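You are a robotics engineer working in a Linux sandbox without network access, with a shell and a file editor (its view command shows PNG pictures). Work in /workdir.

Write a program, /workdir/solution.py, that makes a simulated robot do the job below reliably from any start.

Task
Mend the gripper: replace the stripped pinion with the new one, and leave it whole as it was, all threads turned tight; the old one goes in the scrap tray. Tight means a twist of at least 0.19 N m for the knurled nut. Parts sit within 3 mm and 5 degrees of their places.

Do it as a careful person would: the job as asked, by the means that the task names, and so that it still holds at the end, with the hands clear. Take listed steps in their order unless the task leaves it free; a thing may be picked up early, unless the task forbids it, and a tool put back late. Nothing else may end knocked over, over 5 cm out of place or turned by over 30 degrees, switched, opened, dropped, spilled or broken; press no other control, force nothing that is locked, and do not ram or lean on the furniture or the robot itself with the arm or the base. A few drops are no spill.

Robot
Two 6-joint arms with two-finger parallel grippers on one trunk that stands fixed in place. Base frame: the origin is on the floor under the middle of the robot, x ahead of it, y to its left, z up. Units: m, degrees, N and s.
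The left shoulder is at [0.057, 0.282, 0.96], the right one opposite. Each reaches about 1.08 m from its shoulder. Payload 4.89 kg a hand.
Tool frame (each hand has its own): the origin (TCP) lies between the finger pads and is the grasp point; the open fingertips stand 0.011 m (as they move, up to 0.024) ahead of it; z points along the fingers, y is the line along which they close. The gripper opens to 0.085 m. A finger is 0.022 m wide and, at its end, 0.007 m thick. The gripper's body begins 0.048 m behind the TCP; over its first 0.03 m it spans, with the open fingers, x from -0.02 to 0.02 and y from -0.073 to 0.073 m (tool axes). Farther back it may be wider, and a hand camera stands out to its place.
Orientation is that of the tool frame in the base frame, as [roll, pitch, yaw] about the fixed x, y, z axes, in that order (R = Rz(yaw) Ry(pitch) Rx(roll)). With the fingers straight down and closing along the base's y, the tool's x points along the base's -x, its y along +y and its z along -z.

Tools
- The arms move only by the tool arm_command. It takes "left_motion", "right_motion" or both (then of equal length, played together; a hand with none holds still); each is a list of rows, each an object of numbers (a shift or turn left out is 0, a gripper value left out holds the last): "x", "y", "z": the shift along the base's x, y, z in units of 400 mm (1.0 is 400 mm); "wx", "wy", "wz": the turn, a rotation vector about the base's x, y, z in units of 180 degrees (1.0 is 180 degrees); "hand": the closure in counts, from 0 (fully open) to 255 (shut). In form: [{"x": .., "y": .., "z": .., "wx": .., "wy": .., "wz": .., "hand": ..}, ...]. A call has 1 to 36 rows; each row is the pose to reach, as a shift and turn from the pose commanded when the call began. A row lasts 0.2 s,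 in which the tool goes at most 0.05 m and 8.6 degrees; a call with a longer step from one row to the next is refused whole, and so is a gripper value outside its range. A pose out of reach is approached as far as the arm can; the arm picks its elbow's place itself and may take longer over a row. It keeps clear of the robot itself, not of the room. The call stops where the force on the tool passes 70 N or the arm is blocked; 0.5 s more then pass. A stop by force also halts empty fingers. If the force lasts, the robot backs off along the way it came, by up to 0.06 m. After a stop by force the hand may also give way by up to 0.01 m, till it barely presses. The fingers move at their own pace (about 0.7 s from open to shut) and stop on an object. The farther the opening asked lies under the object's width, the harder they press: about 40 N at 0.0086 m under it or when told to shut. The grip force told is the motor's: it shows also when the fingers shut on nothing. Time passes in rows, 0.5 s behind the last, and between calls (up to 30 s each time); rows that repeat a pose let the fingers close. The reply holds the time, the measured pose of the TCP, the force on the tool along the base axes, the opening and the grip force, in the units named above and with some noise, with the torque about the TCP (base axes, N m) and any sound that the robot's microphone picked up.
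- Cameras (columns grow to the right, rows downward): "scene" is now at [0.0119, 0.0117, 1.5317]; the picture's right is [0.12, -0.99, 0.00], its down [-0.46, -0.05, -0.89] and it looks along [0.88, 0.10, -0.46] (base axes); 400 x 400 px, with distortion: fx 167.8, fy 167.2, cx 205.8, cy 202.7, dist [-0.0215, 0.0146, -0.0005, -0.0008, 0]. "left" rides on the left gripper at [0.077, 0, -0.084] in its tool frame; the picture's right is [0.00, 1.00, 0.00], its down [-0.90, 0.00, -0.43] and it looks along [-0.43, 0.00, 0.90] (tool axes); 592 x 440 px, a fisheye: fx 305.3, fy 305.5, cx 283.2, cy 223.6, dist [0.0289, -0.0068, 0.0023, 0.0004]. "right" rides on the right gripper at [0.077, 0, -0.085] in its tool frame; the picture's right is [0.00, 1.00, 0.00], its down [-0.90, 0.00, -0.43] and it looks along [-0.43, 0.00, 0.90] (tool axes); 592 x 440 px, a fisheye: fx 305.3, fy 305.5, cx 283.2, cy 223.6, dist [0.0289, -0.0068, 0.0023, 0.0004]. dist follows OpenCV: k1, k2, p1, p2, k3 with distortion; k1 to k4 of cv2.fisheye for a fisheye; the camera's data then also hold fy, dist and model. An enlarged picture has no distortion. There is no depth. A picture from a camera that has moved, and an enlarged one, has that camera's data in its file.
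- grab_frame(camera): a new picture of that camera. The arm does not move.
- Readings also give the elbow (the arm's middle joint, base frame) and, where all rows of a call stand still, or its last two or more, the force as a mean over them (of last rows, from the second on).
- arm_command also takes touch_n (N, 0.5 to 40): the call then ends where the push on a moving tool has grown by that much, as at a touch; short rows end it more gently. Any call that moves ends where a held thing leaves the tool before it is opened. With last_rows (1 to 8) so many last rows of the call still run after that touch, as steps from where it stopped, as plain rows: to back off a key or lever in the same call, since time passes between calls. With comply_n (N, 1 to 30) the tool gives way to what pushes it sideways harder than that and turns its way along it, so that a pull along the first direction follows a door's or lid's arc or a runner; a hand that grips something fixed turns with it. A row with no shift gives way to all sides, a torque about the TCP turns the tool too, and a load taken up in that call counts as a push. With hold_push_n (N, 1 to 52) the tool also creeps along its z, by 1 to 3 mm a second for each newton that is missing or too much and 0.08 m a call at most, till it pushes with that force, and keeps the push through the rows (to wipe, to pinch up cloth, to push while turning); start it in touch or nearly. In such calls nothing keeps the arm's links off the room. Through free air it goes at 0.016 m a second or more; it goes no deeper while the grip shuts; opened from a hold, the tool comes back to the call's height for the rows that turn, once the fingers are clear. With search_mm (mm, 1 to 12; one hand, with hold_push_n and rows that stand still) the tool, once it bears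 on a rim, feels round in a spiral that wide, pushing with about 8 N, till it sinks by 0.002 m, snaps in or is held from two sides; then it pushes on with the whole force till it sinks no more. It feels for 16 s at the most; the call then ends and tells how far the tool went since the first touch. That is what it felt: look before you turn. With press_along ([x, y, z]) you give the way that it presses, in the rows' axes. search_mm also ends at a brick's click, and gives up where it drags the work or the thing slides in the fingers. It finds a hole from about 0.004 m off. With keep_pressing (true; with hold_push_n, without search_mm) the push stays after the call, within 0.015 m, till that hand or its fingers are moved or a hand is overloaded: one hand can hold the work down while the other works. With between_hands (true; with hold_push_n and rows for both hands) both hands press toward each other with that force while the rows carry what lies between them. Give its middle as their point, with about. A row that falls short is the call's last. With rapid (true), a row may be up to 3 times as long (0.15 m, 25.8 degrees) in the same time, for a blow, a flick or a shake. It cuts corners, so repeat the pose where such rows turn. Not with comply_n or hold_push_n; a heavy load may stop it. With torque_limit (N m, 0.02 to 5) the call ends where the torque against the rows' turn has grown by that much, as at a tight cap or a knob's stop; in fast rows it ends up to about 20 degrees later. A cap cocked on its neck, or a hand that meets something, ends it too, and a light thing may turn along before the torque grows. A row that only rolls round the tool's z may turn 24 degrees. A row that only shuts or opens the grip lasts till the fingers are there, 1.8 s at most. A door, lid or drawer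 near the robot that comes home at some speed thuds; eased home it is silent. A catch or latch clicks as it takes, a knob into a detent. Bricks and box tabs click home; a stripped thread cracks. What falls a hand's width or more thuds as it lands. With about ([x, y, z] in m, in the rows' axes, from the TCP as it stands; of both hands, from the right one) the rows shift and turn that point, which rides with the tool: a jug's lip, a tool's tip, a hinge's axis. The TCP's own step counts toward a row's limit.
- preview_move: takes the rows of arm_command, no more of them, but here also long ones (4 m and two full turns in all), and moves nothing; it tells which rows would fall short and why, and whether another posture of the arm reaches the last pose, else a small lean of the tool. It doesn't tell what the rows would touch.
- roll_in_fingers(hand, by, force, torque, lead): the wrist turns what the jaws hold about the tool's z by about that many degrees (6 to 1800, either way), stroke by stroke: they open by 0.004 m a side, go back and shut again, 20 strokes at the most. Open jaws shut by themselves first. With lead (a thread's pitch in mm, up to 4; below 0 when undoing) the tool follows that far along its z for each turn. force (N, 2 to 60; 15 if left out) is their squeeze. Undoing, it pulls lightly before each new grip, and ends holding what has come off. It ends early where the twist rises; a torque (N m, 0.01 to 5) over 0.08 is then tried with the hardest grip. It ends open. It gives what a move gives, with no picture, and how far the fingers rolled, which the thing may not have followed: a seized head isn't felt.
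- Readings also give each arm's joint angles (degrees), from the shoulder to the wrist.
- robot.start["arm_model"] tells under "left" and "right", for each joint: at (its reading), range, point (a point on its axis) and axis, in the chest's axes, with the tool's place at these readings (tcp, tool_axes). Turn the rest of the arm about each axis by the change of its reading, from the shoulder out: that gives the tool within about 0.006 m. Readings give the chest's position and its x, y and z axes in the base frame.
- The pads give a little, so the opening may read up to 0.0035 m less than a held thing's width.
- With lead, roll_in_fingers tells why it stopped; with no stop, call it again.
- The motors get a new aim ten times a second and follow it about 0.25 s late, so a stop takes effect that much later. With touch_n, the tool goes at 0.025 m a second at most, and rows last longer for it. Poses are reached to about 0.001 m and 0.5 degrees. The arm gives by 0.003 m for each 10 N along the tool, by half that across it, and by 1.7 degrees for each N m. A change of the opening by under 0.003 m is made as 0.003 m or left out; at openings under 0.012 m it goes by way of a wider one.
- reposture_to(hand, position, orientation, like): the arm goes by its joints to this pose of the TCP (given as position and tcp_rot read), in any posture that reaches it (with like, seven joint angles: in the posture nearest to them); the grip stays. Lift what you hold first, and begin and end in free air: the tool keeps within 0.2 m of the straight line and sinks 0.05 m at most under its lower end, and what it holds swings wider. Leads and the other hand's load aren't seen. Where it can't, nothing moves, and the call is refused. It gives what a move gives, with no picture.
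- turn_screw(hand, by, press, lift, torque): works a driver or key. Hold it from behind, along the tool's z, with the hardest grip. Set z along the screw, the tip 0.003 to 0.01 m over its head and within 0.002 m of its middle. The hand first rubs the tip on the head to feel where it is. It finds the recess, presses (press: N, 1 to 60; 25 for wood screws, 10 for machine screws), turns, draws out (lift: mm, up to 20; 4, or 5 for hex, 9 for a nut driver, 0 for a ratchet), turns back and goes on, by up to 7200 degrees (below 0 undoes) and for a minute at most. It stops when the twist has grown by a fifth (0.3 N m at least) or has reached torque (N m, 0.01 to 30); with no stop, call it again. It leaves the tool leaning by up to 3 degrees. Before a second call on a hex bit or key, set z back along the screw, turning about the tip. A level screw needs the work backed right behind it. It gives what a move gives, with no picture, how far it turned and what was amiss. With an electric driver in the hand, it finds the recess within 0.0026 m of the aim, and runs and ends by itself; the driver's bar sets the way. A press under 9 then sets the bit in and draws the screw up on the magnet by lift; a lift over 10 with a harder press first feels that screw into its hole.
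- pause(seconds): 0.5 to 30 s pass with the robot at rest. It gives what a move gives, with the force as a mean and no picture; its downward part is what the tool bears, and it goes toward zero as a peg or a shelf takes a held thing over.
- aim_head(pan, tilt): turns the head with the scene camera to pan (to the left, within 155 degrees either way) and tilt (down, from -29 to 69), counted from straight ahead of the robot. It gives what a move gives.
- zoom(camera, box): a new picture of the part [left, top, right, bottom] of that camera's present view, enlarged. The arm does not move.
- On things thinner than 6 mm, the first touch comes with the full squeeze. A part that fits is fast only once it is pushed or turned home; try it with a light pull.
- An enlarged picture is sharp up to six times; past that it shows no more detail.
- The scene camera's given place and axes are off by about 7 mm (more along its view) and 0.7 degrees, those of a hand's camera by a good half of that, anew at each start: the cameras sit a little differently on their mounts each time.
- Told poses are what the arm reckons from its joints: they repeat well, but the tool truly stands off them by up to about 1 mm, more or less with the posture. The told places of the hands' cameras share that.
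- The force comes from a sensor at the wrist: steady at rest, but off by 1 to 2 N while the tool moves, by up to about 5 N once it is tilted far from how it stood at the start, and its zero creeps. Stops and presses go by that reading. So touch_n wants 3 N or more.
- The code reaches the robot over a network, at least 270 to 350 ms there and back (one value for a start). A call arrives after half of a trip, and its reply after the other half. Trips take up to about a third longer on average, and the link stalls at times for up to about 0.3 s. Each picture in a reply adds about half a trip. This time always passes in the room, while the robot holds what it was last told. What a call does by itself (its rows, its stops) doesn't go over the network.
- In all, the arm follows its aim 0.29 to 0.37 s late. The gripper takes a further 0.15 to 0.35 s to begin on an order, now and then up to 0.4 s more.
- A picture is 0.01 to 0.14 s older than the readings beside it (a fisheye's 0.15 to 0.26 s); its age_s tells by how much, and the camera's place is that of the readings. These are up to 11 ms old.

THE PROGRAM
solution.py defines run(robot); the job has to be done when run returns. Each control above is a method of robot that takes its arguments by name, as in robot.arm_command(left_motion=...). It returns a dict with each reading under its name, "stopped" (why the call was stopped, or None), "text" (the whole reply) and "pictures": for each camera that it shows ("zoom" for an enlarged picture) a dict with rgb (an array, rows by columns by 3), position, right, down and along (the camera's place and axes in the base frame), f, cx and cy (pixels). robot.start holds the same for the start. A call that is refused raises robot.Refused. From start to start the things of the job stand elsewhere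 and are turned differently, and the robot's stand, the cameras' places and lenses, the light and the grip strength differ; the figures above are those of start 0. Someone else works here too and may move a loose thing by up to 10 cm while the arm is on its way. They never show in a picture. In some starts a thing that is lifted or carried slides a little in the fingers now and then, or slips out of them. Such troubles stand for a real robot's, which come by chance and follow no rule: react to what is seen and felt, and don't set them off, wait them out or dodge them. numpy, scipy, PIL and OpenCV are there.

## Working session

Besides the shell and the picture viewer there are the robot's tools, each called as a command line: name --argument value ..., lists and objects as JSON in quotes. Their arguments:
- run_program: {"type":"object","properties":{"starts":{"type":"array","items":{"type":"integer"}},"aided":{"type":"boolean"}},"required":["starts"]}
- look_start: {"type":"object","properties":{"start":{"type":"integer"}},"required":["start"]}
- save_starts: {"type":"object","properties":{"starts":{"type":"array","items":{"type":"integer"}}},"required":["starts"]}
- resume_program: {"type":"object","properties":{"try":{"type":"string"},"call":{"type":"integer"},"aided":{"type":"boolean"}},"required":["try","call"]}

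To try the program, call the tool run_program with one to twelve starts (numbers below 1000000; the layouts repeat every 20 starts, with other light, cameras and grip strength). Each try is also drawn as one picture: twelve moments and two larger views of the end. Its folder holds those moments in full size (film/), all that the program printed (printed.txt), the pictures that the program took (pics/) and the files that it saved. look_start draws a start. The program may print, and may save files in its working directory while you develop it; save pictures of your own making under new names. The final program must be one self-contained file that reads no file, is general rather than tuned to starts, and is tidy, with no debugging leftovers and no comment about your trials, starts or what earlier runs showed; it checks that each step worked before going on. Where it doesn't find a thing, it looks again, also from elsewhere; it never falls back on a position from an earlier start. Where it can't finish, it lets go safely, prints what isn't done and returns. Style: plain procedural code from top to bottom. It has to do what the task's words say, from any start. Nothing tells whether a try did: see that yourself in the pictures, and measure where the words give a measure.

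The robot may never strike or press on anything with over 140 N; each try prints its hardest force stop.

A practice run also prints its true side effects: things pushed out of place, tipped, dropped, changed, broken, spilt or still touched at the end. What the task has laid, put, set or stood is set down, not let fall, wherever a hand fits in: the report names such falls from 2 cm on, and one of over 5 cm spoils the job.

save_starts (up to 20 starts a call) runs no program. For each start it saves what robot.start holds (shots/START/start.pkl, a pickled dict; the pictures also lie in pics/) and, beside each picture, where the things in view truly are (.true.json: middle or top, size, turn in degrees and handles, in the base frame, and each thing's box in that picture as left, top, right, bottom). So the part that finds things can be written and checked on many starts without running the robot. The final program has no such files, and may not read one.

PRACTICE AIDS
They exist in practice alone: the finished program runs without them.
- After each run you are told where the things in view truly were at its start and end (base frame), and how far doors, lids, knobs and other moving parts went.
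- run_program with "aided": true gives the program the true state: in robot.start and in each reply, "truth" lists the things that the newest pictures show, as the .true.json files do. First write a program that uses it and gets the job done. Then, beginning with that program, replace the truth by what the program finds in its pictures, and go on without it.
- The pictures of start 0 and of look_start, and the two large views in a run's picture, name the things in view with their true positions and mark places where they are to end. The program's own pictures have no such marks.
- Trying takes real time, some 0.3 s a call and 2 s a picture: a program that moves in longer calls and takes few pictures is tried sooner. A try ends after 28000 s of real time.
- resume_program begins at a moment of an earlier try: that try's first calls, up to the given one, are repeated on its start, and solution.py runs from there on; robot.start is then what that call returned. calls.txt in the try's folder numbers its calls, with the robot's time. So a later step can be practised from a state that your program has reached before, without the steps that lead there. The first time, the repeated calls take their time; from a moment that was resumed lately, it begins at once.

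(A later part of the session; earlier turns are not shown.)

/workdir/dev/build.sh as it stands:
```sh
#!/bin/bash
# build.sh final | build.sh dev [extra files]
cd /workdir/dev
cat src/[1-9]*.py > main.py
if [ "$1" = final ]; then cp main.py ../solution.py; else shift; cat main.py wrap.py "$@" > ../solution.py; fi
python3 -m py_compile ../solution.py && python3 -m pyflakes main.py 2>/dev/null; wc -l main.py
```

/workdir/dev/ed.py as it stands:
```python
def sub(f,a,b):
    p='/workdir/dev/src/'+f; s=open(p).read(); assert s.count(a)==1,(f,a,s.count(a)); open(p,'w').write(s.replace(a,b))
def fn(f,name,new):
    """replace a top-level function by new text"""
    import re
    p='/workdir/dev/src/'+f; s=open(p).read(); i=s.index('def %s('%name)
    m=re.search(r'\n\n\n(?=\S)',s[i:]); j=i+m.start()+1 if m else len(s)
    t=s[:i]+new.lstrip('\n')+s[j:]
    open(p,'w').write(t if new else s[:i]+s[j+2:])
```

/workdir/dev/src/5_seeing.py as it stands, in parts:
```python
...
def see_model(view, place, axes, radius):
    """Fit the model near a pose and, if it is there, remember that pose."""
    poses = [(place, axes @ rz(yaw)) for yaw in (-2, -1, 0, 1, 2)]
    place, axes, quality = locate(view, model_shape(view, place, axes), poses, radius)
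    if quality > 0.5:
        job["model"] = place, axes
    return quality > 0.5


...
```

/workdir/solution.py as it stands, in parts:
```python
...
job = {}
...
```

```bash
cd /workdir/dev/src; cat 7_*.py 8_*.py; cat ../wrap.py
```

```text
# ---------------------------------------------------------------- the knurled nuts

def nut_yaw(name):
    return bearing(seat_of(name)[0]) - yaw_of(job["model"][1])


def nut_grip(name, height, yaw=None):
    """The hand's pose with its axis through a nut and its fingertips at a height; it leans only if it has to."""
    stud = seat_of(name)[0]
    hand = leaning(at_height(stud, 103), job["model"][1] @ rz(nut_yaw(name) if yaw is None else yaw))
    dip = 19 * np.hypot(*hand[:2, 2])
    return at_height(stud, 95) + (height + dip - 95) * hand[:, 2], hand


def feel_nut_top(name):
    """Press lightly on the nut's top with nearly shut fingers; returns how much higher it is than a seated nut's."""
    top = at_height(seat_of(name)[0], 97.6)
    hand = nut_grip(name, 97)[1]
    move(top + 14 * UP, hand, 14, step=20)
    move(top - 14 * UP, step=1.5, touch_n=4)
    move(job["tip"] - 2 * UP, hold=2)
    height = measured_pose()[0][2] - 7 * np.hypot(*hand[:2, 2]) - top[2]
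    move(job["tip"] + 7 * UP)
    return height


def grip_deep(name, yaw):
    """Take the whole knurl in the hardest grip, which the bracket's flanges allow only near one heading of the hand."""
    move(*nut_grip(name, 93, yaw), 32, step=20)
    move(*nut_grip(name, 86.5, yaw), step=3, hold=1, touch_n=7)
    zero = reading("torque")[2]
    set_fingers(0, hold=1)
    if abs(opening() - PARTS[name]["width"]) > 2:
        job["fitted"].discard(name)
        job["loose"][name] = seat_of(name)
        raise Mishap(f"the fingers missed the {name}")
    return zero


def sweep(name, way, height, limit):
    """One stroke of the wrist with a light grip, upwards (1) or downwards (-1); returns whether it ended early."""
    tip = nut_grip(name, height)[0]
    if np.linalg.norm(np.cross(tip - job["tip"], job["axes"][:, 2])) > 0.3 or job["tip"][2] < job["table"] + 90:
        move(tip, width=32)
    roll(-way * STROKE / 2 - wrist_angle(), rise=(tip - job["tip"]) @ job["axes"][:, 2])
    bite = 1.0 * (way < 0 and height > 93)
    if roll(way * STROKE, rise=way * STROKE / 360 - bite, before=22 - way / 2, after=32, torque_limit=limit):
        set_fingers(32)
        return True
    return False


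def unscrew(name):
    """Break a nut loose, undo it with strokes of the wrist and lift it off its stud."""
    view_model(PARTS[name]["seat"], 0)
    move(*nut_grip(name, 106, -ARC), 32, step=20)
    for _ in range(2):
        grip_deep(name, -ARC)
        roll(2 * ARC, step=4, after=32)
    for stroke in range(11):
        if sweep(name, 1, 91.5 + min(stroke, 1), 0.3) or stroke < 6:
            continue
        tip, hand = nut_grip(name, THREAD_START + PARTS[name]["grip"])
        move(tip, hand)
        set_fingers(0, hold=2)
        slack = reading("mean force")[2]
        move(tip + 2.5 * UP, hold=2)
        pull = slack - reading("mean force")[2]
        move(tip)
        if pull < 2.5 and squeeze(name, PARTS[name]["width"]):
            return take_hold(name, at_height(seat_of(name)[0], THREAD_START), rz(yaw_of(hand)))
        set_fingers(32)
    raise Mishap(f"the {name} doesn't come off")


def tighten(name):
    """Turn the nut on in small steps with the hardest grip; returns the twist that it has borne at least twice."""
    twists = [0.0, 0.0]
    for arc in range(4):
        zero = grip_deep(name, ARC)
        for _ in range(6):
            if twists[-2] < TIGHT + 0.1:
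                roll(-ARC / 3, hold=1)
                twists = sorted(twists + [reading("torque")[2] - zero])
        set_fingers(32)
        if twists[-2] >= TIGHT + 0.1 or arc and twists[-2] < 0.1:
            break
    return twists[-2]


def screw_on(name):
    """Set the held nut on its stud, run it down with a light grip, tighten it and feel that it is down."""
    onto_peg(name, line_up(name, nut_yaw(name)))
    let_go()
    set_fingers(32)
    del job["loose"][name]
    job["fitted"].add(name)
    move(*nut_grip(name, 94))
    for stroke in range(12):
        snug = sweep(name, -1, 94 if stroke < 2 else 92, 0.08 if stroke > 4 else 0.15)
        if (snug and stroke > 4 or stroke > 7) and tighten(name) > TIGHT + 0.06:
            move(job["tip"] + 20 * UP)
            if feel_nut_top(name) > 1.5:
                raise Mishap(f"the {name} has bound above its seat")
            return
    raise Mishap(f"the {name} doesn't come tight")


# ---------------------------------------------------------------- the job

def calibrate(views):
    """Fit the camera's mount and the model's pose to views of the model; returns the share of edges that agree."""
    place, axes = job["model"]

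    def scene(x):
        return [(mounted(view, x[:6]), put(WHOLE, place + [x[6], x[7], 0], axes @ rz(x[8]))) for view in views]

    unknowns, quality = fit(scene, np.r_[job["mount"], 0, 0, 0], [4, 4, 4, 0.5, 0.5, 0.7, 2, 2, 1])
    job["mount"] = unknowns[:6]
    job["model"] = place + [unknowns[6], unknowns[7], 0], axes @ rz(unknowns[8])
    return quality


def align(views, radius, rises, turns):
    """Spot the model in each view, and shift it and the camera's mount so that the sightings come together."""
    place, axes = job["model"]
    slopes, sightings, yaws = [], [], []
    for view in (mounted(view, job["mount"]) for view in views):
        sight = (place + 85 * UP - view["eye"]) / np.linalg.norm(place + 85 * UP - view["eye"])
        poses = [(place + rise_by * sight, axes @ rz(spin)) for rise_by in rises for spin in turns]
        _, seen, seen_axes = spot(view, WHOLE, poses, radius)
        trust = LEVEL - 0.85 * np.outer(sight, sight)  # a picture tells little about distance
        slopes.append(trust @ np.c_[-view["hand"], LEVEL[:, :2]])
        sightings.append(trust @ (seen - place))
        yaws.append(yaw_of(seen_axes))
    shifts = np.linalg.lstsq(np.vstack(slopes), np.concatenate(sightings), rcond=None)[0]
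    job["mount"][:3] += shifts[:3]
    job["model"] = place + [*shifts[3:], 0], rz(np.median(yaws))


def survey(guess):
    """Measure the model, the table's height and the hand camera's mount; returns whether the model is near guess."""
    job["mount"], job["table"] = np.zeros(6), TABLE
    guess = at_height(guess, 0)
    view = overview(guess)
    places = guess + grid((-25, 25), (-25, 25)).reshape(-1, 3)
    score, place, axes = scan_for_model(view, places, np.arange(-30, 31, 3), 27)[0]
    if score < 0.15:
        return False
    job["model"] = place, axes
    foreground = on_model(grid(np.arange(-125, -70, 3), np.arange(-70, 71, 3)))
    job["table tone"] = np.nanmedian(tones(view, foreground), axis=(0, 1))
    views = []
    for yaw in (0, 90, -90, -160):
        travel(at_height(place, 160) - [20, 0, 0], rz(yaw * job["side"]))
        views.append(look(place + 80 * UP, 75))
    align(views, 36, range(-24, 25, 6), (-2, 0, 2))
    align(views, 5, range(-8, 9, 2), (-1, -0.5, 0, 0.5, 1))
    if calibrate(views) < 0.6:
        return False
    travel(*nut_grip("near nut", CLEAR))
    error = feel_nut_top("near nut")
    job["table"] += error
    job["mount"][2] += error
    set_fingers(36)
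    job["model"] = job["model"][0] + error * UP, job["model"][1]
    move(*nut_grip("near nut", 92), step=4, hold=2, touch_n=7)
    return calibrate(views + [look(job["tip"], 28)]) > 0.6


def recover():
    """After a mishap: put down what is still held, or open the fingers, and lift the hand clear."""
    if job["held"]:
        lift()
        park(job["held"])
    else:
        set_fingers(max(opening(), min(opening() + 11, 43)))
    rise()


def bring(name, destination):
    """Take a part and hand it to destination(name), beginning again after a mishap."""
    for attempt in range(7):
        job["attempt"] = attempt
        try:
            if attempt:
                recover()
            if name not in job["fitted"]:
                find(name)
            if name in job["fitted"] and destination is fit_part:
                return
            if name in job["fitted"] and "nut" in name:
                unscrew(name)
            else:
                pick_up(name)
            return destination(name)
        except Mishap as mishap:
            print(f"Trying again: {mishap}.")
    raise Mishap(f"the {name} couldn't be brought to its place")


def find_model():
    """Clear the head's view, find the model and choose the hand that will do the work."""
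    for side in (1, -1):
        use_hand(side)
        step_aside()
    for guess in head_guesses():
        use_hand(1 if guess[1] > 25 else -1)
        try:
            if survey(guess):
                return
        except Mishap as mishap:
            print(f"Looking again: {mishap}.")
        step_aside()
    raise Mishap("the model gripper can't be found")


def look_over():
    """A last look: the stripped pinion is still in the scrap tray and the model is whole."""
    if not seen_in_scrap("old pinion"):
        bring("old pinion", scrap)
    view_model((0, 0, 0), 0)
    if locate(look(on_model(85 * UP), 70), WHOLE, [job["model"]], 2)[2] < 0.5:
        raise Mishap("the model doesn't look whole")


def let_go_safely():
    """Park what is held or, failing that, lower it onto whatever is below, and open the fingers."""
    try:
        recover()
    except Mishap:
        if job["held"]:
            name = let_go()
            move(at_height(job["tip"], 2), step=5, touch_n=4)
            set_fingers(PARTS[name]["width"] + 11)


def run(robot):
    job.clear()
    job.update(robot=robot, reply=robot.start, table=TABLE, held=None, loose={}, blocked=[], tried=[],
               fitted=set(PARTS) - {"new pinion"})
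    steps = [("take off", name, park) for name in ("near nut", "far nut", "bracket", "collar")]
    steps += [("scrap", "old pinion", scrap)]
    steps += [("fit", name, fit_part) for name in ("new pinion", "collar", "bracket")]
    steps += [("screw on", name, screw_on) for name in ("far nut", "near nut")]
    try:
        try:
            find_model()
            while steps:
                bring(*steps[0][1:])
                del steps[0]
            look_over()
            print("The gripper is mended and the stripped pinion is in the scrap tray.")
        except Mishap as mishap:
            print(f"The job isn't done: {mishap}.")
            for verb, name, _ in steps:
                print(f"Still to do: {verb} the {name}.")
            let_go_safely()
        step_aside()
    except Mishap as mishap:
        print(f"The hand couldn't be drawn clear: {mishap}.")


# ======== development wrapper
import pickle as _pk, time as _tm, traceback as _tb, sys as _sy
_LOG = open('log.txt', 'w'); _N = [0]; _DEPTH = [0]; _T0 = _tm.time(); _TRUTH = {}
def _f(v):
    if isinstance(v, dict): return v.get('name', 'dict')
    if callable(v): return v.__name__
    if isinstance(v, np.ndarray):
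        if v.shape == (3, 3): return 'R(%.1f,%.1f)' % (yaw_of(v), np.degrees(np.arccos(min(v[2, 2], 1))))
        return str(np.round(v, 2).tolist()).replace(' ', '') if v.size <= 11 else 'arr%s' % (v.shape,)
    if isinstance(v, (tuple, list)): return '(' + ','.join(_f(e) for e in v[:4]) + (',..%d' % len(v) if len(v) > 4 else '') + ')'
    if isinstance(v, (float, np.floating)): return '%.3g' % v if abs(v) < 100 else '%.1f' % v
    return str(v)
def _log(*a):
    _LOG.write('%6.1f ' % job['reply']['clock'] + ' ' * _DEPTH[0] + ' '.join(str(e) for e in a) + '\n'); _LOG.flush()
def _tr(r):
    for t in r.get('truth') or []:
        if 'centre' in t and any(k in t['name'] for k in ('nut', 'pinion', 'collar', 'bracket', 'rack', 'body')):
            _log('   T', t['name'], [round(1000 * c) for c in t['centre']], 'yaw', t['yaw'], 'tilt', t['tilt'])
def _wrap(name, entry=True):
    fn = globals()[name]
    def inner(*a, **k):
        head = name + _f(a) + (str({x: _f(y) for x, y in k.items()}) if k else '')
        if entry: _log('>', head)
        _DEPTH[0] += 1
        try: r = fn(*a, **k)
        except Mishap as e:
            _DEPTH[0] -= 1; _log('!', name, e); raise
        _DEPTH[0] -= 1
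        if r is not None or not entry: _log('<', name if entry else head, '=', _f(r))
        return r
    inner.__name__ = name
    globals()[name] = inner
_play = play
def play(rows, **k):
    try: return _play(rows, **k)
    finally:
        r = job['reply']; h = job['hand']; p = measured_pose()
        extra = [l for l in r['text'].split('\n') if not l.startswith(('chest', 'head', 'left', 'right', 'clock', 'stopped'))]
        _log('.', _sy._getframe(2).f_code.co_name, len(rows), np.round(p[0], 1).tolist(), 'e', np.round(p[0] - rows[-1][0], 1).tolist(), _f(p[1]), 'j6 %.0f' % wrist_angle(), 'F', r.get(h + '_mean force', r.get(h + '_wrist_force')), 'Tz', r[h + '_torque'][2], 'w %.1f' % opening(), 'g', r[h + '_gripper_force'], (r['stopped'] or '')[:110], extra or '')
_zoom = zoom
def zoom(camera, middle, half):
    rb = job['robot']; z = rb.zoom; got = []
    class _R:
        start = rb.start; Refused = rb.Refused
        def zoom(self, **k): got.append(z(**k)); return got[0]
    job['robot'] = _R()
    try: v = _zoom(camera, middle, half)
    finally: job['robot'] = rb
    _N[0] += 1; f = _sy._getframe(1)
    while f.f_code.co_name in ('look', 'inner', 'overview'): f = f.f_back
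    v['name'] = 'v%03d_%s' % (_N[0], f.f_code.co_name)
    cv2.imwrite(v['name'] + '.png', v['rgb'][:, :, ::-1])
    _pk.dump({**{k: x for k, x in v.items() if k not in ('rgb', 'cache')}, 'truth': got[0].get('truth'), 'camera': camera, 'job': {k: x for k, x in job.items() if k not in ('robot', 'reply')}}, open(v['name'] + '.pkl', 'wb'))
    _log('LOOK', v['name']); _tr(got[0])
    return v
for _n in ('survey', 'bring', 'pick_up', 'find', 'inspect', 'park', 'scrap', 'set_down', 'fit_part', 'onto_peg', 'mesh_with_racks', 'unscrew', 'screw_on', 'tighten', 'recover', 'view_model', 'check_grasp', 'feel_nut_top', 'seen_on_peg', 'grip_deep', 'seen_in_scrap', 'examine', 'stand_up', 'search', 'straddle', 'look_over', 'restore_jaws') + tuple(globals().get('_MORE', ())):
    if _n in globals(): _wrap(_n)
for _n in ('locate', 'scan_for_model', 'calibrate', 'usable', 'patches', 'free_spots', 'floor_under', 'probe', 'has_colour', 'judge'):
    if _n in globals(): _wrap(_n, False)
_run = run
def run(robot):
    try: _run(robot)
    except Exception:
        _log(_tb.format_exc()); print(_tb.format_exc()[-600:])
    _log('END mount', _f(job.get('mount')), 'table', job['table'], 'real', round(_tm.time() - _T0), 'cpu', round(_tm.process_time()))
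```

```bash
cd /workdir/dev; cp -r src src_v4; python3 - <<'E'
from ed import sub
sub('src/5_seeing.py','''    if quality > 0.5:
        job["model"] = place, axes
    return quality > 0.5
''','''    if quality > 0.45:
        job["model"] = place, axes
    return quality > 0.45
''')
E
grep -n "0.45" src/5_seeing.py; ./build.sh dev; tail -5 ../solution.py
```

```text
1387 main.py
def run(robot):
    try: _run(robot)
    except Exception:
        _log(_tb.format_exc()); print(_tb.format_exc()[-600:])
    _log('END mount', _f(job.get('mount')), 'table', job['table'], 'real', round(_tm.time() - _T0), 'cpu', round(_tm.process_time()))
Traceback (most recent call last):
  File "<stdin>", line 2, in <module>
  File "/workdir/dev/ed.py", line 2, in sub
    p='/workdir/dev/src/'+f; s=open(p).read(); assert s.count(a)==1,(f,a,s.count(a)); open(p,'w').write(s.replace(a,b))
                               ~~~~^^^
FileNotFoundError: [Errno 2] No such file or directory: '/workdir/dev/src/src/5_seeing.py'
```

```bash
cd /workdir/dev; python3 - <<'E'
from ed import sub
sub('5_seeing.py','''    if quality > 0.5:
        job["model"] = place, axes
    return quality > 0.5
''','''    if quality > 0.45:
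        job["model"] = place, axes
    return quality > 0.45
''')
E
grep -n "0.45" src/5_seeing.py; ./build.sh dev
```

```text
95:    if quality > 0.45:
97:    return quality > 0.45
1387 main.py
```

run_program --starts '[252,253,254,255,256,257,258,259,241,243,246,250]'

```text
start 252: the program ran to its end; ended at 817 s after 367 calls; force stops 0; side effects: none; picture: runs/040_start252/film.png
truly, at the start (base frame, m): rack jaw middle [0.784, 0.01, 0.817], turned -90.0 degrees; rack jaw middle [0.77, -0.01, 0.817], turned 90.0 degrees; new pinion middle [0.736, -0.203, 0.754], turned -85.0 degrees; shaft bracket middle [0.777, 0.0, 0.823], turned -90.0 degrees; knurled nut middle [0.736, 0.0, 0.83], turned -90.0 degrees; knurled nut middle [0.818, 0.0, 0.83], turned -90.0 degrees; stripped pinion middle [0.777, -0.001, 0.795], turned 0.0 degrees; grip scrap top [0.777, 0.19, 0.744], turned -90.0 degrees; motor driver middle [0.722, 0.375, 0.758], turned -90.0 degrees; range sensor middle [0.792, 0.33, 0.763], turned -90.0 degrees; scrap tray middle [0.777, 0.19, 0.749], turned -90.0 degrees; control board middle [0.737, 0.445, 0.758], turned -90.0 degrees; beacon middle [0.807, 0.42, 0.762], turned -90.0 degrees; rover wheel middle [0.882, 0.327, 0.756], turned -90.0 degrees; module board middle [0.807, 0.42, 0.744], turned -90.0 degrees; rover wheel middle [0.882, 0.415, 0.756], turned -90.0 degrees
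truly, at the end (base frame, m): rack jaw middle [0.784, 0.011, 0.817], turned -90.0 degrees; rack jaw middle [0.77, -0.01, 0.817], turned 90.0 degrees; new pinion middle [0.777, 0.0, 0.795], turned 0.0 degrees; brass collar middle [0.777, 0.0, 0.811], turned -90.0 degrees; shaft bracket middle [0.776, 0.001, 0.823], turned -90.0 degrees; knurled nut middle [0.736, 0.0, 0.83], turned 79.0 degrees; knurled nut middle [0.818, 0.0, 0.83], turned 77.0 degrees; stripped pinion middle [0.764, 0.181, 0.754], turned -49.0 degrees; grip scrap top [0.777, 0.19, 0.744], turned -90.0 degrees; hand knob middle [0.72, -0.515, 0.758], turned 0.0 degrees
The gripper is mended and the stripped pinion is in the scrap tray.

start 253: the program ran to its end; ended at 798 s after 358 calls; force stops 0; side effects: none; picture: runs/040_start253/film.png
truly, at the start (base frame, m): rack jaw middle [0.884, -0.09, 0.817], turned -90.0 degrees; rack jaw middle [0.87, -0.11, 0.817], turned 90.0 degrees; new pinion middle [0.866, -0.259, 0.754], turned -99.0 degrees; shaft bracket middle [0.877, -0.1, 0.823], turned -90.0 degrees; knurled nut middle [0.836, -0.1, 0.83], turned -90.0 degrees; knurled nut middle [0.918, -0.1, 0.83], turned -90.0 degrees; stripped pinion middle [0.877, -0.101, 0.795], turned 0.0 degrees; grip scrap top [0.877, 0.09, 0.744], turned -90.0 degrees; motor driver middle [0.822, 0.275, 0.758], turned -90.0 degrees; planet gear middle [0.827, -0.417, 0.755], turned -90.0 degrees; control board middle [0.837, 0.345, 0.758], turned -90.0 degrees; range sensor middle [0.892, 0.23, 0.763], turned -90.0 degrees; spares tray middle [0.866, -0.259, 0.749], turned -99.0 degrees; battery pack middle [0.842, 0.42, 0.758], turned -90.0 degrees; beacon middle [0.907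, 0.32, 0.762], turned -90.0 degrees; planet gear middle [0.907, -0.417, 0.755], turned -90.0 degrees
truly, at the end (base frame, m): rack jaw middle [0.884, -0.09, 0.817], turned -90.0 degrees; rack jaw middle [0.87, -0.11, 0.817], turned 90.0 degrees; new pinion middle [0.877, -0.1, 0.795], turned 0.0 degrees; brass collar middle [0.877, -0.1, 0.811], turned -90.0 degrees; shaft bracket middle [0.876, -0.1, 0.823], turned -90.0 degrees; knurled nut middle [0.836, -0.1, 0.83], turned 105.0 degrees; knurled nut middle [0.918, -0.1, 0.83], turned 52.0 degrees; stripped pinion middle [0.862, 0.081, 0.754], turned -58.0 degrees; grip scrap top [0.877, 0.09, 0.744], turned -90.0 degrees
The gripper is mended and the stripped pinion is in the scrap tray.

start 254: the program ran to its end; ended at 905 s after 398 calls; force stops 0; side effects: none; picture: runs/040_start254/film.png
truly, at the start (base frame, m): rack jaw middle [0.884, 0.06, 0.817], turned -90.0 degrees; rack jaw middle [0.87, 0.04, 0.817], turned 90.0 degrees; new pinion middle [0.875, -0.126, 0.754], turned -97.0 degrees; shaft bracket middle [0.877, 0.05, 0.823], turned -90.0 degrees; grip scrap top [0.877, 0.24, 0.744], turned -90.0 degrees; motor driver middle [0.822, 0.425, 0.758], turned -90.0 degrees
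truly, at the end (base frame, m): rack jaw middle [0.884, 0.06, 0.817], turned -90.0 degrees; rack jaw middle [0.87, 0.039, 0.817], turned 91.0 degrees; new pinion middle [0.877, 0.05, 0.795], turned -154.0 degrees; shaft bracket middle [0.877, 0.05, 0.823], turned -90.0 degrees; knurled nut middle [0.836, 0.05, 0.83], turned 73.0 degrees; knurled nut middle [0.918, 0.05, 0.83], turned 105.0 degrees; stripped pinion middle [0.87, 0.229, 0.754], turned 77.0 degrees; grip scrap top [0.877, 0.24, 0.744], turned -90.0 degrees
Trying again: the bracket has shifted in the fingers.
The gripper is mended and the stripped pinion is in the scrap tray.

start 255: the program ran to its end; ended at 907 s after 393 calls; force stops 0; side effects: none; picture: runs/040_start255/film.png
truly, at the start (base frame, m): rack jaw middle [0.884, -0.09, 0.817], turned -90.0 degrees; rack jaw middle [0.87, -0.11, 0.817], turned 90.0 degrees; new pinion middle [0.868, -0.3, 0.754], turned -93.0 degrees; shaft bracket middle [0.877, -0.1, 0.823], turned -90.0 degrees; knurled nut middle [0.836, -0.1, 0.83], turned -90.0 degrees; knurled nut middle [0.918, -0.1, 0.83], turned -90.0 degrees; stripped pinion middle [0.877, -0.101, 0.795], turned 0.0 degrees; grip scrap top [0.877, 0.09, 0.744], turned -90.0 degrees; planet gear middle [0.827, -0.417, 0.755], turned -90.0 degrees; spares tray middle [0.868, -0.3, 0.749], turned -93.0 degrees; motor driver middle [0.822, 0.275, 0.758], turned -90.0 degrees; gripper body middle [0.877, -0.1, 0.785], turned -90.0 degrees
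truly, at the end (base frame, m): rack jaw middle [0.884, -0.089, 0.817], turned -89.0 degrees; rack jaw middle [0.869, -0.111, 0.817], turned 91.0 degrees; new pinion middle [0.877, -0.1, 0.795], turned 2.0 degrees; shaft bracket middle [0.876, -0.1, 0.823], turned -90.0 degrees; knurled nut middle [0.836, -0.1, 0.83], turned 65.0 degrees; knurled nut middle [0.918, -0.1, 0.83], turned 16.0 degrees; stripped pinion middle [0.862, 0.081, 0.754], turned -58.0 degrees; grip scrap top [0.877, 0.09, 0.744], turned -90.0 degrees
Trying again: the far nut slipped out of the fingers.
Trying again: the fingers missed the far nut.
The gripper is mended and the stripped pinion is in the scrap tray.

start 256: the program ran to its end; ended at 955 s after 361 calls; force stops 0; side effects: none; picture: runs/040_start256/film.png
truly, at the start (base frame, m): rack jaw middle [0.734, 0.01, 0.817], turned -90.0 degrees; rack jaw middle [0.72, -0.01, 0.817], turned 90.0 degrees; new pinion middle [0.661, -0.158, 0.754], turned -74.0 degrees; shaft bracket middle [0.727, 0.0, 0.823], turned -90.0 degrees; knurled nut middle [0.686, 0.0, 0.83], turned -90.0 degrees; knurled nut middle [0.768, 0.0, 0.83], turned -90.0 degrees; stripped pinion middle [0.727, -0.001, 0.795], turned 0.0 degrees; grip scrap top [0.727, 0.19, 0.744], turned -90.0 degrees; planet gear middle [0.677, -0.317, 0.755], turned -90.0 degrees; planet gear middle [0.757, -0.317, 0.755], turned -90.0 degrees; ring gear board middle [0.757, -0.415, 0.744], turned -90.0 degrees; ring gear middle [0.785, -0.462, 0.755], turned -90.0 degrees; hand knob middle [0.67, -0.515, 0.758], turned 0.0 degrees; planet gear middle [0.837, -0.317, 0.755], turned -90.0 degrees; spares tray middle [0.661, -0.158, 0.749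], turned -74.0 degrees; scrap tray middle [0.727, 0.19, 0.749], turned -90.0 degrees
truly, at the end (base frame, m): rack jaw middle [0.734, 0.012, 0.817], turned -90.0 degrees; rack jaw middle [0.72, -0.011, 0.817], turned 90.0 degrees; new pinion middle [0.661, -0.158, 0.754], turned -74.0 degrees; brass collar middle [0.727, 0.0, 0.811], turned -87.0 degrees; shaft bracket middle [0.727, 0.028, 0.802], turned 89.0 degrees; knurled nut middle [0.629, -0.045, 0.747], turned 80.0 degrees; knurled nut middle [0.625, 0.01, 0.747], turned 91.0 degrees; stripped pinion middle [0.727, -0.001, 0.795], turned 3.0 degrees; grip scrap top [0.727, 0.19, 0.744], turned -90.0 degrees; hand knob middle [0.67, -0.515, 0.758], turned 0.0 degrees; control board middle [0.687, 0.445, 0.758], turned -90.0 degrees; battery pack middle [0.692, 0.52, 0.758], turned -90.0 degrees; motor driver middle [0.672, 0.375, 0.758], turned -90.0 degrees; planet gear middle [0.677, -0.317, 0.755], turned -90.0 degrees
Trying again: the bracket slipped out of the fingers.
Trying again: there is no room to grip the bracket.
Trying again: there is no room to grip the bracket.
Trying again: there is no room to grip the bracket.
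Trying again: a place is out of reach.
Trying again: a place is out of reach.
Trying again: a place is out of reach.
The job isn't done: the bracket couldn't be brought to its place.
Still to do: take off the bracket.
Still to do: take off the collar.
Still to do: scrap the old pinion.
Still to do: fit the new pinion.
Still to do: fit the collar.
Still to do: fit the bracket.
Still to do: screw on the far nut.
Still to do: screw on the near nut.

start 257: the program ran to its end; ended at 900 s after 404 calls; force stops 0; side effects: none; picture: runs/040_start257/film.png
truly, at the start (base frame, m): rack jaw middle [0.884, 0.06, 0.817], turned -90.0 degrees; rack jaw middle [0.87, 0.04, 0.817], turned 90.0 degrees; new pinion middle [0.859, -0.143, 0.754], turned -70.0 degrees; shaft bracket middle [0.877, 0.05, 0.823], turned -90.0 degrees; knurled nut middle [0.836, 0.05, 0.83], turned -90.0 degrees; knurled nut middle [0.918, 0.05, 0.83], turned -90.0 degrees; grip scrap top [0.877, 0.24, 0.744], turned -90.0 degrees; scrap tray middle [0.877, 0.24, 0.749], turned -90.0 degrees; motor driver middle [0.822, 0.425, 0.758], turned -90.0 degrees; range sensor middle [0.892, 0.38, 0.763], turned -90.0 degrees; planet gear middle [0.827, -0.267, 0.755], turned -90.0 degrees; gripper body middle [0.877, 0.05, 0.785], turned -90.0 degrees; control board middle [0.837, 0.495, 0.758], turned -90.0 degrees; spares tray middle [0.859, -0.143, 0.749], turned -70.0 degrees; beacon middle [0.907, 0.47, 0.762], turned -90.0 degrees; module board middle [0.907, 0.47, 0.744], turned -90.0 degrees
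truly, at the end (base frame, m): rack jaw middle [0.888, 0.062, 0.817], turned -92.0 degrees; rack jaw middle [0.873, 0.042, 0.817], turned 88.0 degrees; new pinion middle [0.88, 0.052, 0.795], turned -131.0 degrees; shaft bracket middle [0.881, 0.052, 0.823], turned -94.0 degrees; knurled nut middle [0.839, 0.054, 0.83], turned 104.0 degrees; knurled nut middle [0.921, 0.05, 0.83], turned 26.0 degrees; stripped pinion middle [0.868, 0.231, 0.754], turned 77.0 degrees; grip scrap top [0.877, 0.24, 0.744], turned -90.0 degrees
The gripper is mended and the stripped pinion is in the scrap tray.

start 258: the program ran to its end; ended at 794 s after 357 calls; force stops 0; side effects: none; picture: runs/040_start258/film.png
truly, at the start (base frame, m): rack jaw middle [0.784, 0.06, 0.817], turned -90.0 degrees; rack jaw middle [0.77, 0.04, 0.817], turned 90.0 degrees; new pinion middle [0.773, -0.129, 0.754], turned -88.0 degrees; shaft bracket middle [0.777, 0.05, 0.823], turned -90.0 degrees; knurled nut middle [0.736, 0.05, 0.83], turned -90.0 degrees; knurled nut middle [0.818, 0.05, 0.83], turned -90.0 degrees; stripped pinion middle [0.777, 0.049, 0.795], turned 0.0 degrees; grip scrap top [0.777, 0.24, 0.744], turned -90.0 degrees; motor driver middle [0.722, 0.425, 0.758], turned -90.0 degrees; range sensor middle [0.792, 0.38, 0.763], turned -90.0 degrees; scrap tray middle [0.777, 0.24, 0.749], turned -90.0 degrees; control board middle [0.737, 0.495, 0.758], turned -90.0 degrees; beacon middle [0.807, 0.47, 0.762], turned -90.0 degrees; planet gear middle [0.727, -0.267, 0.755], turned -90.0 degrees; module board middle [0.807, 0.47, 0.744], turned -90.0 degrees; rover wheel middle [0.882, 0.377, 0.756], turned -90.0 degrees
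truly, at the end (base frame, m): rack jaw middle [0.784, 0.06, 0.817], turned -90.0 degrees; rack jaw middle [0.77, 0.04, 0.817], turned 90.0 degrees; new pinion middle [0.777, 0.05, 0.795], turned 180.0 degrees; brass collar middle [0.777, 0.05, 0.811], turned -90.0 degrees; shaft bracket middle [0.777, 0.05, 0.823], turned -90.0 degrees; knurled nut middle [0.736, 0.05, 0.83], turned 100.0 degrees; knurled nut middle [0.818, 0.05, 0.83], turned 90.0 degrees; stripped pinion middle [0.768, 0.232, 0.754], turned 75.0 degrees; grip scrap top [0.777, 0.24, 0.744], turned -90.0 degrees; hand knob middle [0.72, -0.465, 0.758], turned 0.0 degrees; motor driver middle [0.722, 0.425, 0.758], turned -90.0 degrees
The gripper is mended and the stripped pinion is in the scrap tray.

start 259: the program ran to its end; ended at 909 s after 396 calls; force stops 0; side effects: none; picture: runs/040_start259/film.png
truly, at the start (base frame, m): rack jaw middle [0.734, 0.06, 0.817], turned -90.0 degrees; rack jaw middle [0.72, 0.04, 0.817], turned 90.0 degrees; new pinion middle [0.71, -0.131, 0.754], turned -78.0 degrees; shaft bracket middle [0.727, 0.05, 0.823], turned -90.0 degrees; knurled nut middle [0.686, 0.05, 0.83], turned -90.0 degrees; knurled nut middle [0.768, 0.05, 0.83], turned -90.0 degrees; stripped pinion middle [0.727, 0.049, 0.795], turned 0.0 degrees; grip scrap top [0.727, 0.24, 0.744], turned -90.0 degrees; motor driver middle [0.672, 0.425, 0.758], turned -90.0 degrees; range sensor middle [0.742, 0.38, 0.763], turned -90.0 degrees; control board middle [0.687, 0.495, 0.758], turned -90.0 degrees; beacon middle [0.757, 0.47, 0.762], turned -90.0 degrees; planet gear middle [0.677, -0.267, 0.755], turned -90.0 degrees; module board middle [0.757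, 0.47, 0.744], turned -90.0 degrees; rover wheel middle [0.832, 0.377, 0.756], turned -90.0 degrees; battery pack middle [0.692, 0.57, 0.758], turned -90.0 degrees
truly, at the end (base frame, m): rack jaw middle [0.734, 0.061, 0.817], turned -90.0 degrees; rack jaw middle [0.72, 0.04, 0.817], turned 90.0 degrees; new pinion middle [0.727, 0.05, 0.795], turned -153.0 degrees; shaft bracket middle [0.727, 0.05, 0.823], turned -90.0 degrees; knurled nut middle [0.686, 0.05, 0.83], turned 83.0 degrees; knurled nut middle [0.768, 0.05, 0.83], turned 103.0 degrees; stripped pinion middle [0.717, 0.232, 0.754], turned 74.0 degrees; grip scrap top [0.727, 0.24, 0.744], turned -90.0 degrees; hand knob middle [0.67, -0.465, 0.758], turned 0.0 degrees; motor driver middle [0.672, 0.425, 0.758], turned -90.0 degrees; control board middle [0.687, 0.495, 0.758], turned -90.0 degrees; battery pack middle [0.692, 0.57, 0.758], turned -90.0 degrees
Trying again: the fingers missed the new pinion.
The gripper is mended and the stripped pinion is in the scrap tray.

start 241: the program ran to its end; ended at 816 s after 358 calls; force stops 0; side effects: none; picture: runs/040_start241/film.png
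truly, at the start (base frame, m): rack jaw middle [0.784, 0.06, 0.817], turned -90.0 degrees; rack jaw middle [0.77, 0.04, 0.817], turned 90.0 degrees; new pinion middle [0.766, -0.104, 0.754], turned -86.0 degrees; shaft bracket middle [0.777, 0.05, 0.823], turned -90.0 degrees; knurled nut middle [0.736, 0.05, 0.83], turned -90.0 degrees; knurled nut middle [0.818, 0.05, 0.83], turned -90.0 degrees; stripped pinion middle [0.777, 0.049, 0.795], turned 0.0 degrees; grip scrap top [0.777, 0.24, 0.744], turned -90.0 degrees; scrap tray middle [0.777, 0.24, 0.749], turned -90.0 degrees; motor driver middle [0.722, 0.425, 0.758], turned -90.0 degrees; range sensor middle [0.792, 0.38, 0.763], turned -90.0 degrees; control board middle [0.737, 0.495, 0.758], turned -90.0 degrees; beacon middle [0.807, 0.47, 0.762], turned -90.0 degrees; rover wheel middle [0.882, 0.377, 0.756], turned -90.0 degrees; module board middle [0.807, 0.47, 0.744], turned -90.0 degrees; gripper body middle [0.777, 0.05, 0.785], turned -90.0 degrees
truly, at the end (base frame, m): rack jaw middle [0.784, 0.06, 0.817], turned -90.0 degrees; rack jaw middle [0.77, 0.039, 0.817], turned 91.0 degrees; new pinion middle [0.777, 0.05, 0.795], turned -179.0 degrees; shaft bracket middle [0.777, 0.05, 0.823], turned -90.0 degrees; knurled nut middle [0.736, 0.05, 0.83], turned 74.0 degrees; knurled nut middle [0.818, 0.05, 0.83], turned 86.0 degrees; stripped pinion middle [0.769, 0.232, 0.754], turned 76.0 degrees; grip scrap top [0.777, 0.24, 0.744], turned -90.0 degrees; hand knob middle [0.72, -0.465, 0.758], turned 0.0 degrees; motor driver middle [0.722, 0.425, 0.758], turned -90.0 degrees
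The gripper is mended and the stripped pinion is in the scrap tray.

start 243: the program ran to its end; ended at 851 s after 393 calls; force stops 0; side effects: none; picture: runs/040_start243/film.png
truly, at the start (base frame, m): rack jaw middle [0.784, 0.06, 0.817], turned -90.0 degrees; rack jaw middle [0.77, 0.04, 0.817], turned 90.0 degrees; new pinion middle [0.734, -0.11, 0.754], turned -70.0 degrees; shaft bracket middle [0.777, 0.05, 0.823], turned -90.0 degrees; knurled nut middle [0.736, 0.05, 0.83], turned -90.0 degrees; stripped pinion middle [0.777, 0.049, 0.795], turned 0.0 degrees; grip scrap top [0.777, 0.24, 0.744], turned -90.0 degrees; scrap tray middle [0.777, 0.24, 0.749], turned -90.0 degrees; motor driver middle [0.722, 0.425, 0.758], turned -90.0 degrees; range sensor middle [0.792, 0.38, 0.763], turned -90.0 degrees; spares tray middle [0.734, -0.11, 0.749], turned -70.0 degrees; gripper body middle [0.777, 0.05, 0.785], turned -90.0 degrees; planet gear middle [0.727, -0.267, 0.755], turned -90.0 degrees; control board middle [0.737, 0.495, 0.758], turned -90.0 degrees; beacon middle [0.807, 0.47, 0.762], turned -90.0 degrees; module board middle [0.807, 0.47, 0.744], turned -90.0 degrees
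truly, at the end (base frame, m): rack jaw middle [0.784, 0.061, 0.817], turned -90.0 degrees; rack jaw middle [0.77, 0.04, 0.817], turned 90.0 degrees; new pinion middle [0.777, 0.05, 0.795], turned -154.0 degrees; brass collar middle [0.777, 0.05, 0.811], turned -90.0 degrees; shaft bracket middle [0.777, 0.05, 0.823], turned -90.0 degrees; knurled nut middle [0.736, 0.05, 0.83], turned 108.0 degrees; knurled nut middle [0.818, 0.05, 0.83], turned 104.0 degrees; stripped pinion middle [0.769, 0.232, 0.754], turned 75.0 degrees; grip scrap top [0.777, 0.24, 0.744], turned -90.0 degrees; hand knob middle [0.72, -0.465, 0.758], turned 0.0 degrees; motor driver middle [0.722, 0.425, 0.758], turned -90.0 degrees
Trying again: the bracket doesn't go home.
The gripper is mended and the stripped pinion is in the scrap tray.

start 246: the program ran to its end; ended at 798 s after 352 calls; force stops 0; side effects: none; picture: runs/040_start246/film.png
truly, at the start (base frame, m): rack jaw middle [0.784, 0.01, 0.817], turned -90.0 degrees; rack jaw middle [0.77, -0.01, 0.817], turned 90.0 degrees; new pinion middle [0.736, -0.168, 0.754], turned -93.0 degrees; shaft bracket middle [0.777, 0.0, 0.823], turned -90.0 degrees; knurled nut middle [0.736, 0.0, 0.83], turned -90.0 degrees; knurled nut middle [0.818, 0.0, 0.83], turned -90.0 degrees; stripped pinion middle [0.777, -0.001, 0.795], turned 0.0 degrees; grip scrap top [0.777, 0.19, 0.744], turned -90.0 degrees; planet gear middle [0.727, -0.317, 0.755], turned -90.0 degrees; spares tray middle [0.736, -0.168, 0.749], turned -93.0 degrees; motor driver middle [0.722, 0.375, 0.758], turned -90.0 degrees; scrap tray middle [0.777, 0.19, 0.749], turned -90.0 degrees; planet gear middle [0.807, -0.317, 0.755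], turned -90.0 degrees; range sensor middle [0.792, 0.33, 0.763], turned -90.0 degrees; hand knob middle [0.72, -0.515, 0.758], turned 0.0 degrees; ring gear board middle [0.807, -0.415, 0.744], turned -90.0 degrees
truly, at the end (base frame, m): rack jaw middle [0.784, 0.01, 0.817], turned -90.0 degrees; rack jaw middle [0.769, -0.01, 0.817], turned 90.0 degrees; new pinion middle [0.777, 0.0, 0.795], turned 0.0 degrees; brass collar middle [0.776, 0.0, 0.811], turned -90.0 degrees; shaft bracket middle [0.776, 0.0, 0.823], turned -90.0 degrees; knurled nut middle [0.736, 0.0, 0.83], turned 92.0 degrees; knurled nut middle [0.818, 0.0, 0.83], turned 88.0 degrees; stripped pinion middle [0.765, 0.182, 0.754], turned -49.0 degrees; grip scrap top [0.777, 0.19, 0.744], turned -90.0 degrees; hand knob middle [0.72, -0.515, 0.758], turned 0.0 degrees
The gripper is mended and the stripped pinion is in the scrap tray.

start 250: the program ran to its end; ended at 834 s after 370 calls; force stops 0; side effects: none; picture: runs/040_start250/film.png
truly, at the start (base frame, m): rack jaw middle [0.834, -0.04, 0.817], turned -90.0 degrees; rack jaw middle [0.82, -0.06, 0.817], turned 90.0 degrees; new pinion middle [0.801, -0.249, 0.754], turned -79.0 degrees; shaft bracket middle [0.827, -0.05, 0.823], turned -90.0 degrees; knurled nut middle [0.786, -0.05, 0.83], turned -90.0 degrees; knurled nut middle [0.868, -0.05, 0.83], turned -90.0 degrees; stripped pinion middle [0.827, -0.051, 0.795], turned 0.0 degrees; grip scrap top [0.827, 0.14, 0.744], turned -90.0 degrees; motor driver middle [0.772, 0.325, 0.758], turned -90.0 degrees; range sensor middle [0.842, 0.28, 0.763], turned -90.0 degrees; scrap tray middle [0.827, 0.14, 0.749], turned -90.0 degrees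; control board middle [0.787, 0.395, 0.758], turned -90.0 degrees; beacon middle [0.857, 0.37, 0.762], turned -90.0 degrees; module board middle [0.857, 0.37, 0.744], turned -90.0 degrees; rover wheel middle [0.932, 0.277, 0.756], turned -90.0 degrees; planet gear middle [0.777, -0.367, 0.755], turned -90.0 degrees
truly, at the end (base frame, m): rack jaw middle [0.834, -0.039, 0.817], turned -90.0 degrees; rack jaw middle [0.82, -0.061, 0.817], turned 90.0 degrees; new pinion middle [0.827, -0.05, 0.795], turned 3.0 degrees; shaft bracket middle [0.827, -0.05, 0.823], turned -90.0 degrees; knurled nut middle [0.786, -0.05, 0.83], turned 91.0 degrees; knurled nut middle [0.868, -0.05, 0.83], turned 82.0 degrees; stripped pinion middle [0.816, 0.132, 0.754], turned -54.0 degrees; grip scrap top [0.827, 0.14, 0.744], turned -90.0 degrees
The gripper is mended and the stripped pinion is in the scrap tray.
```

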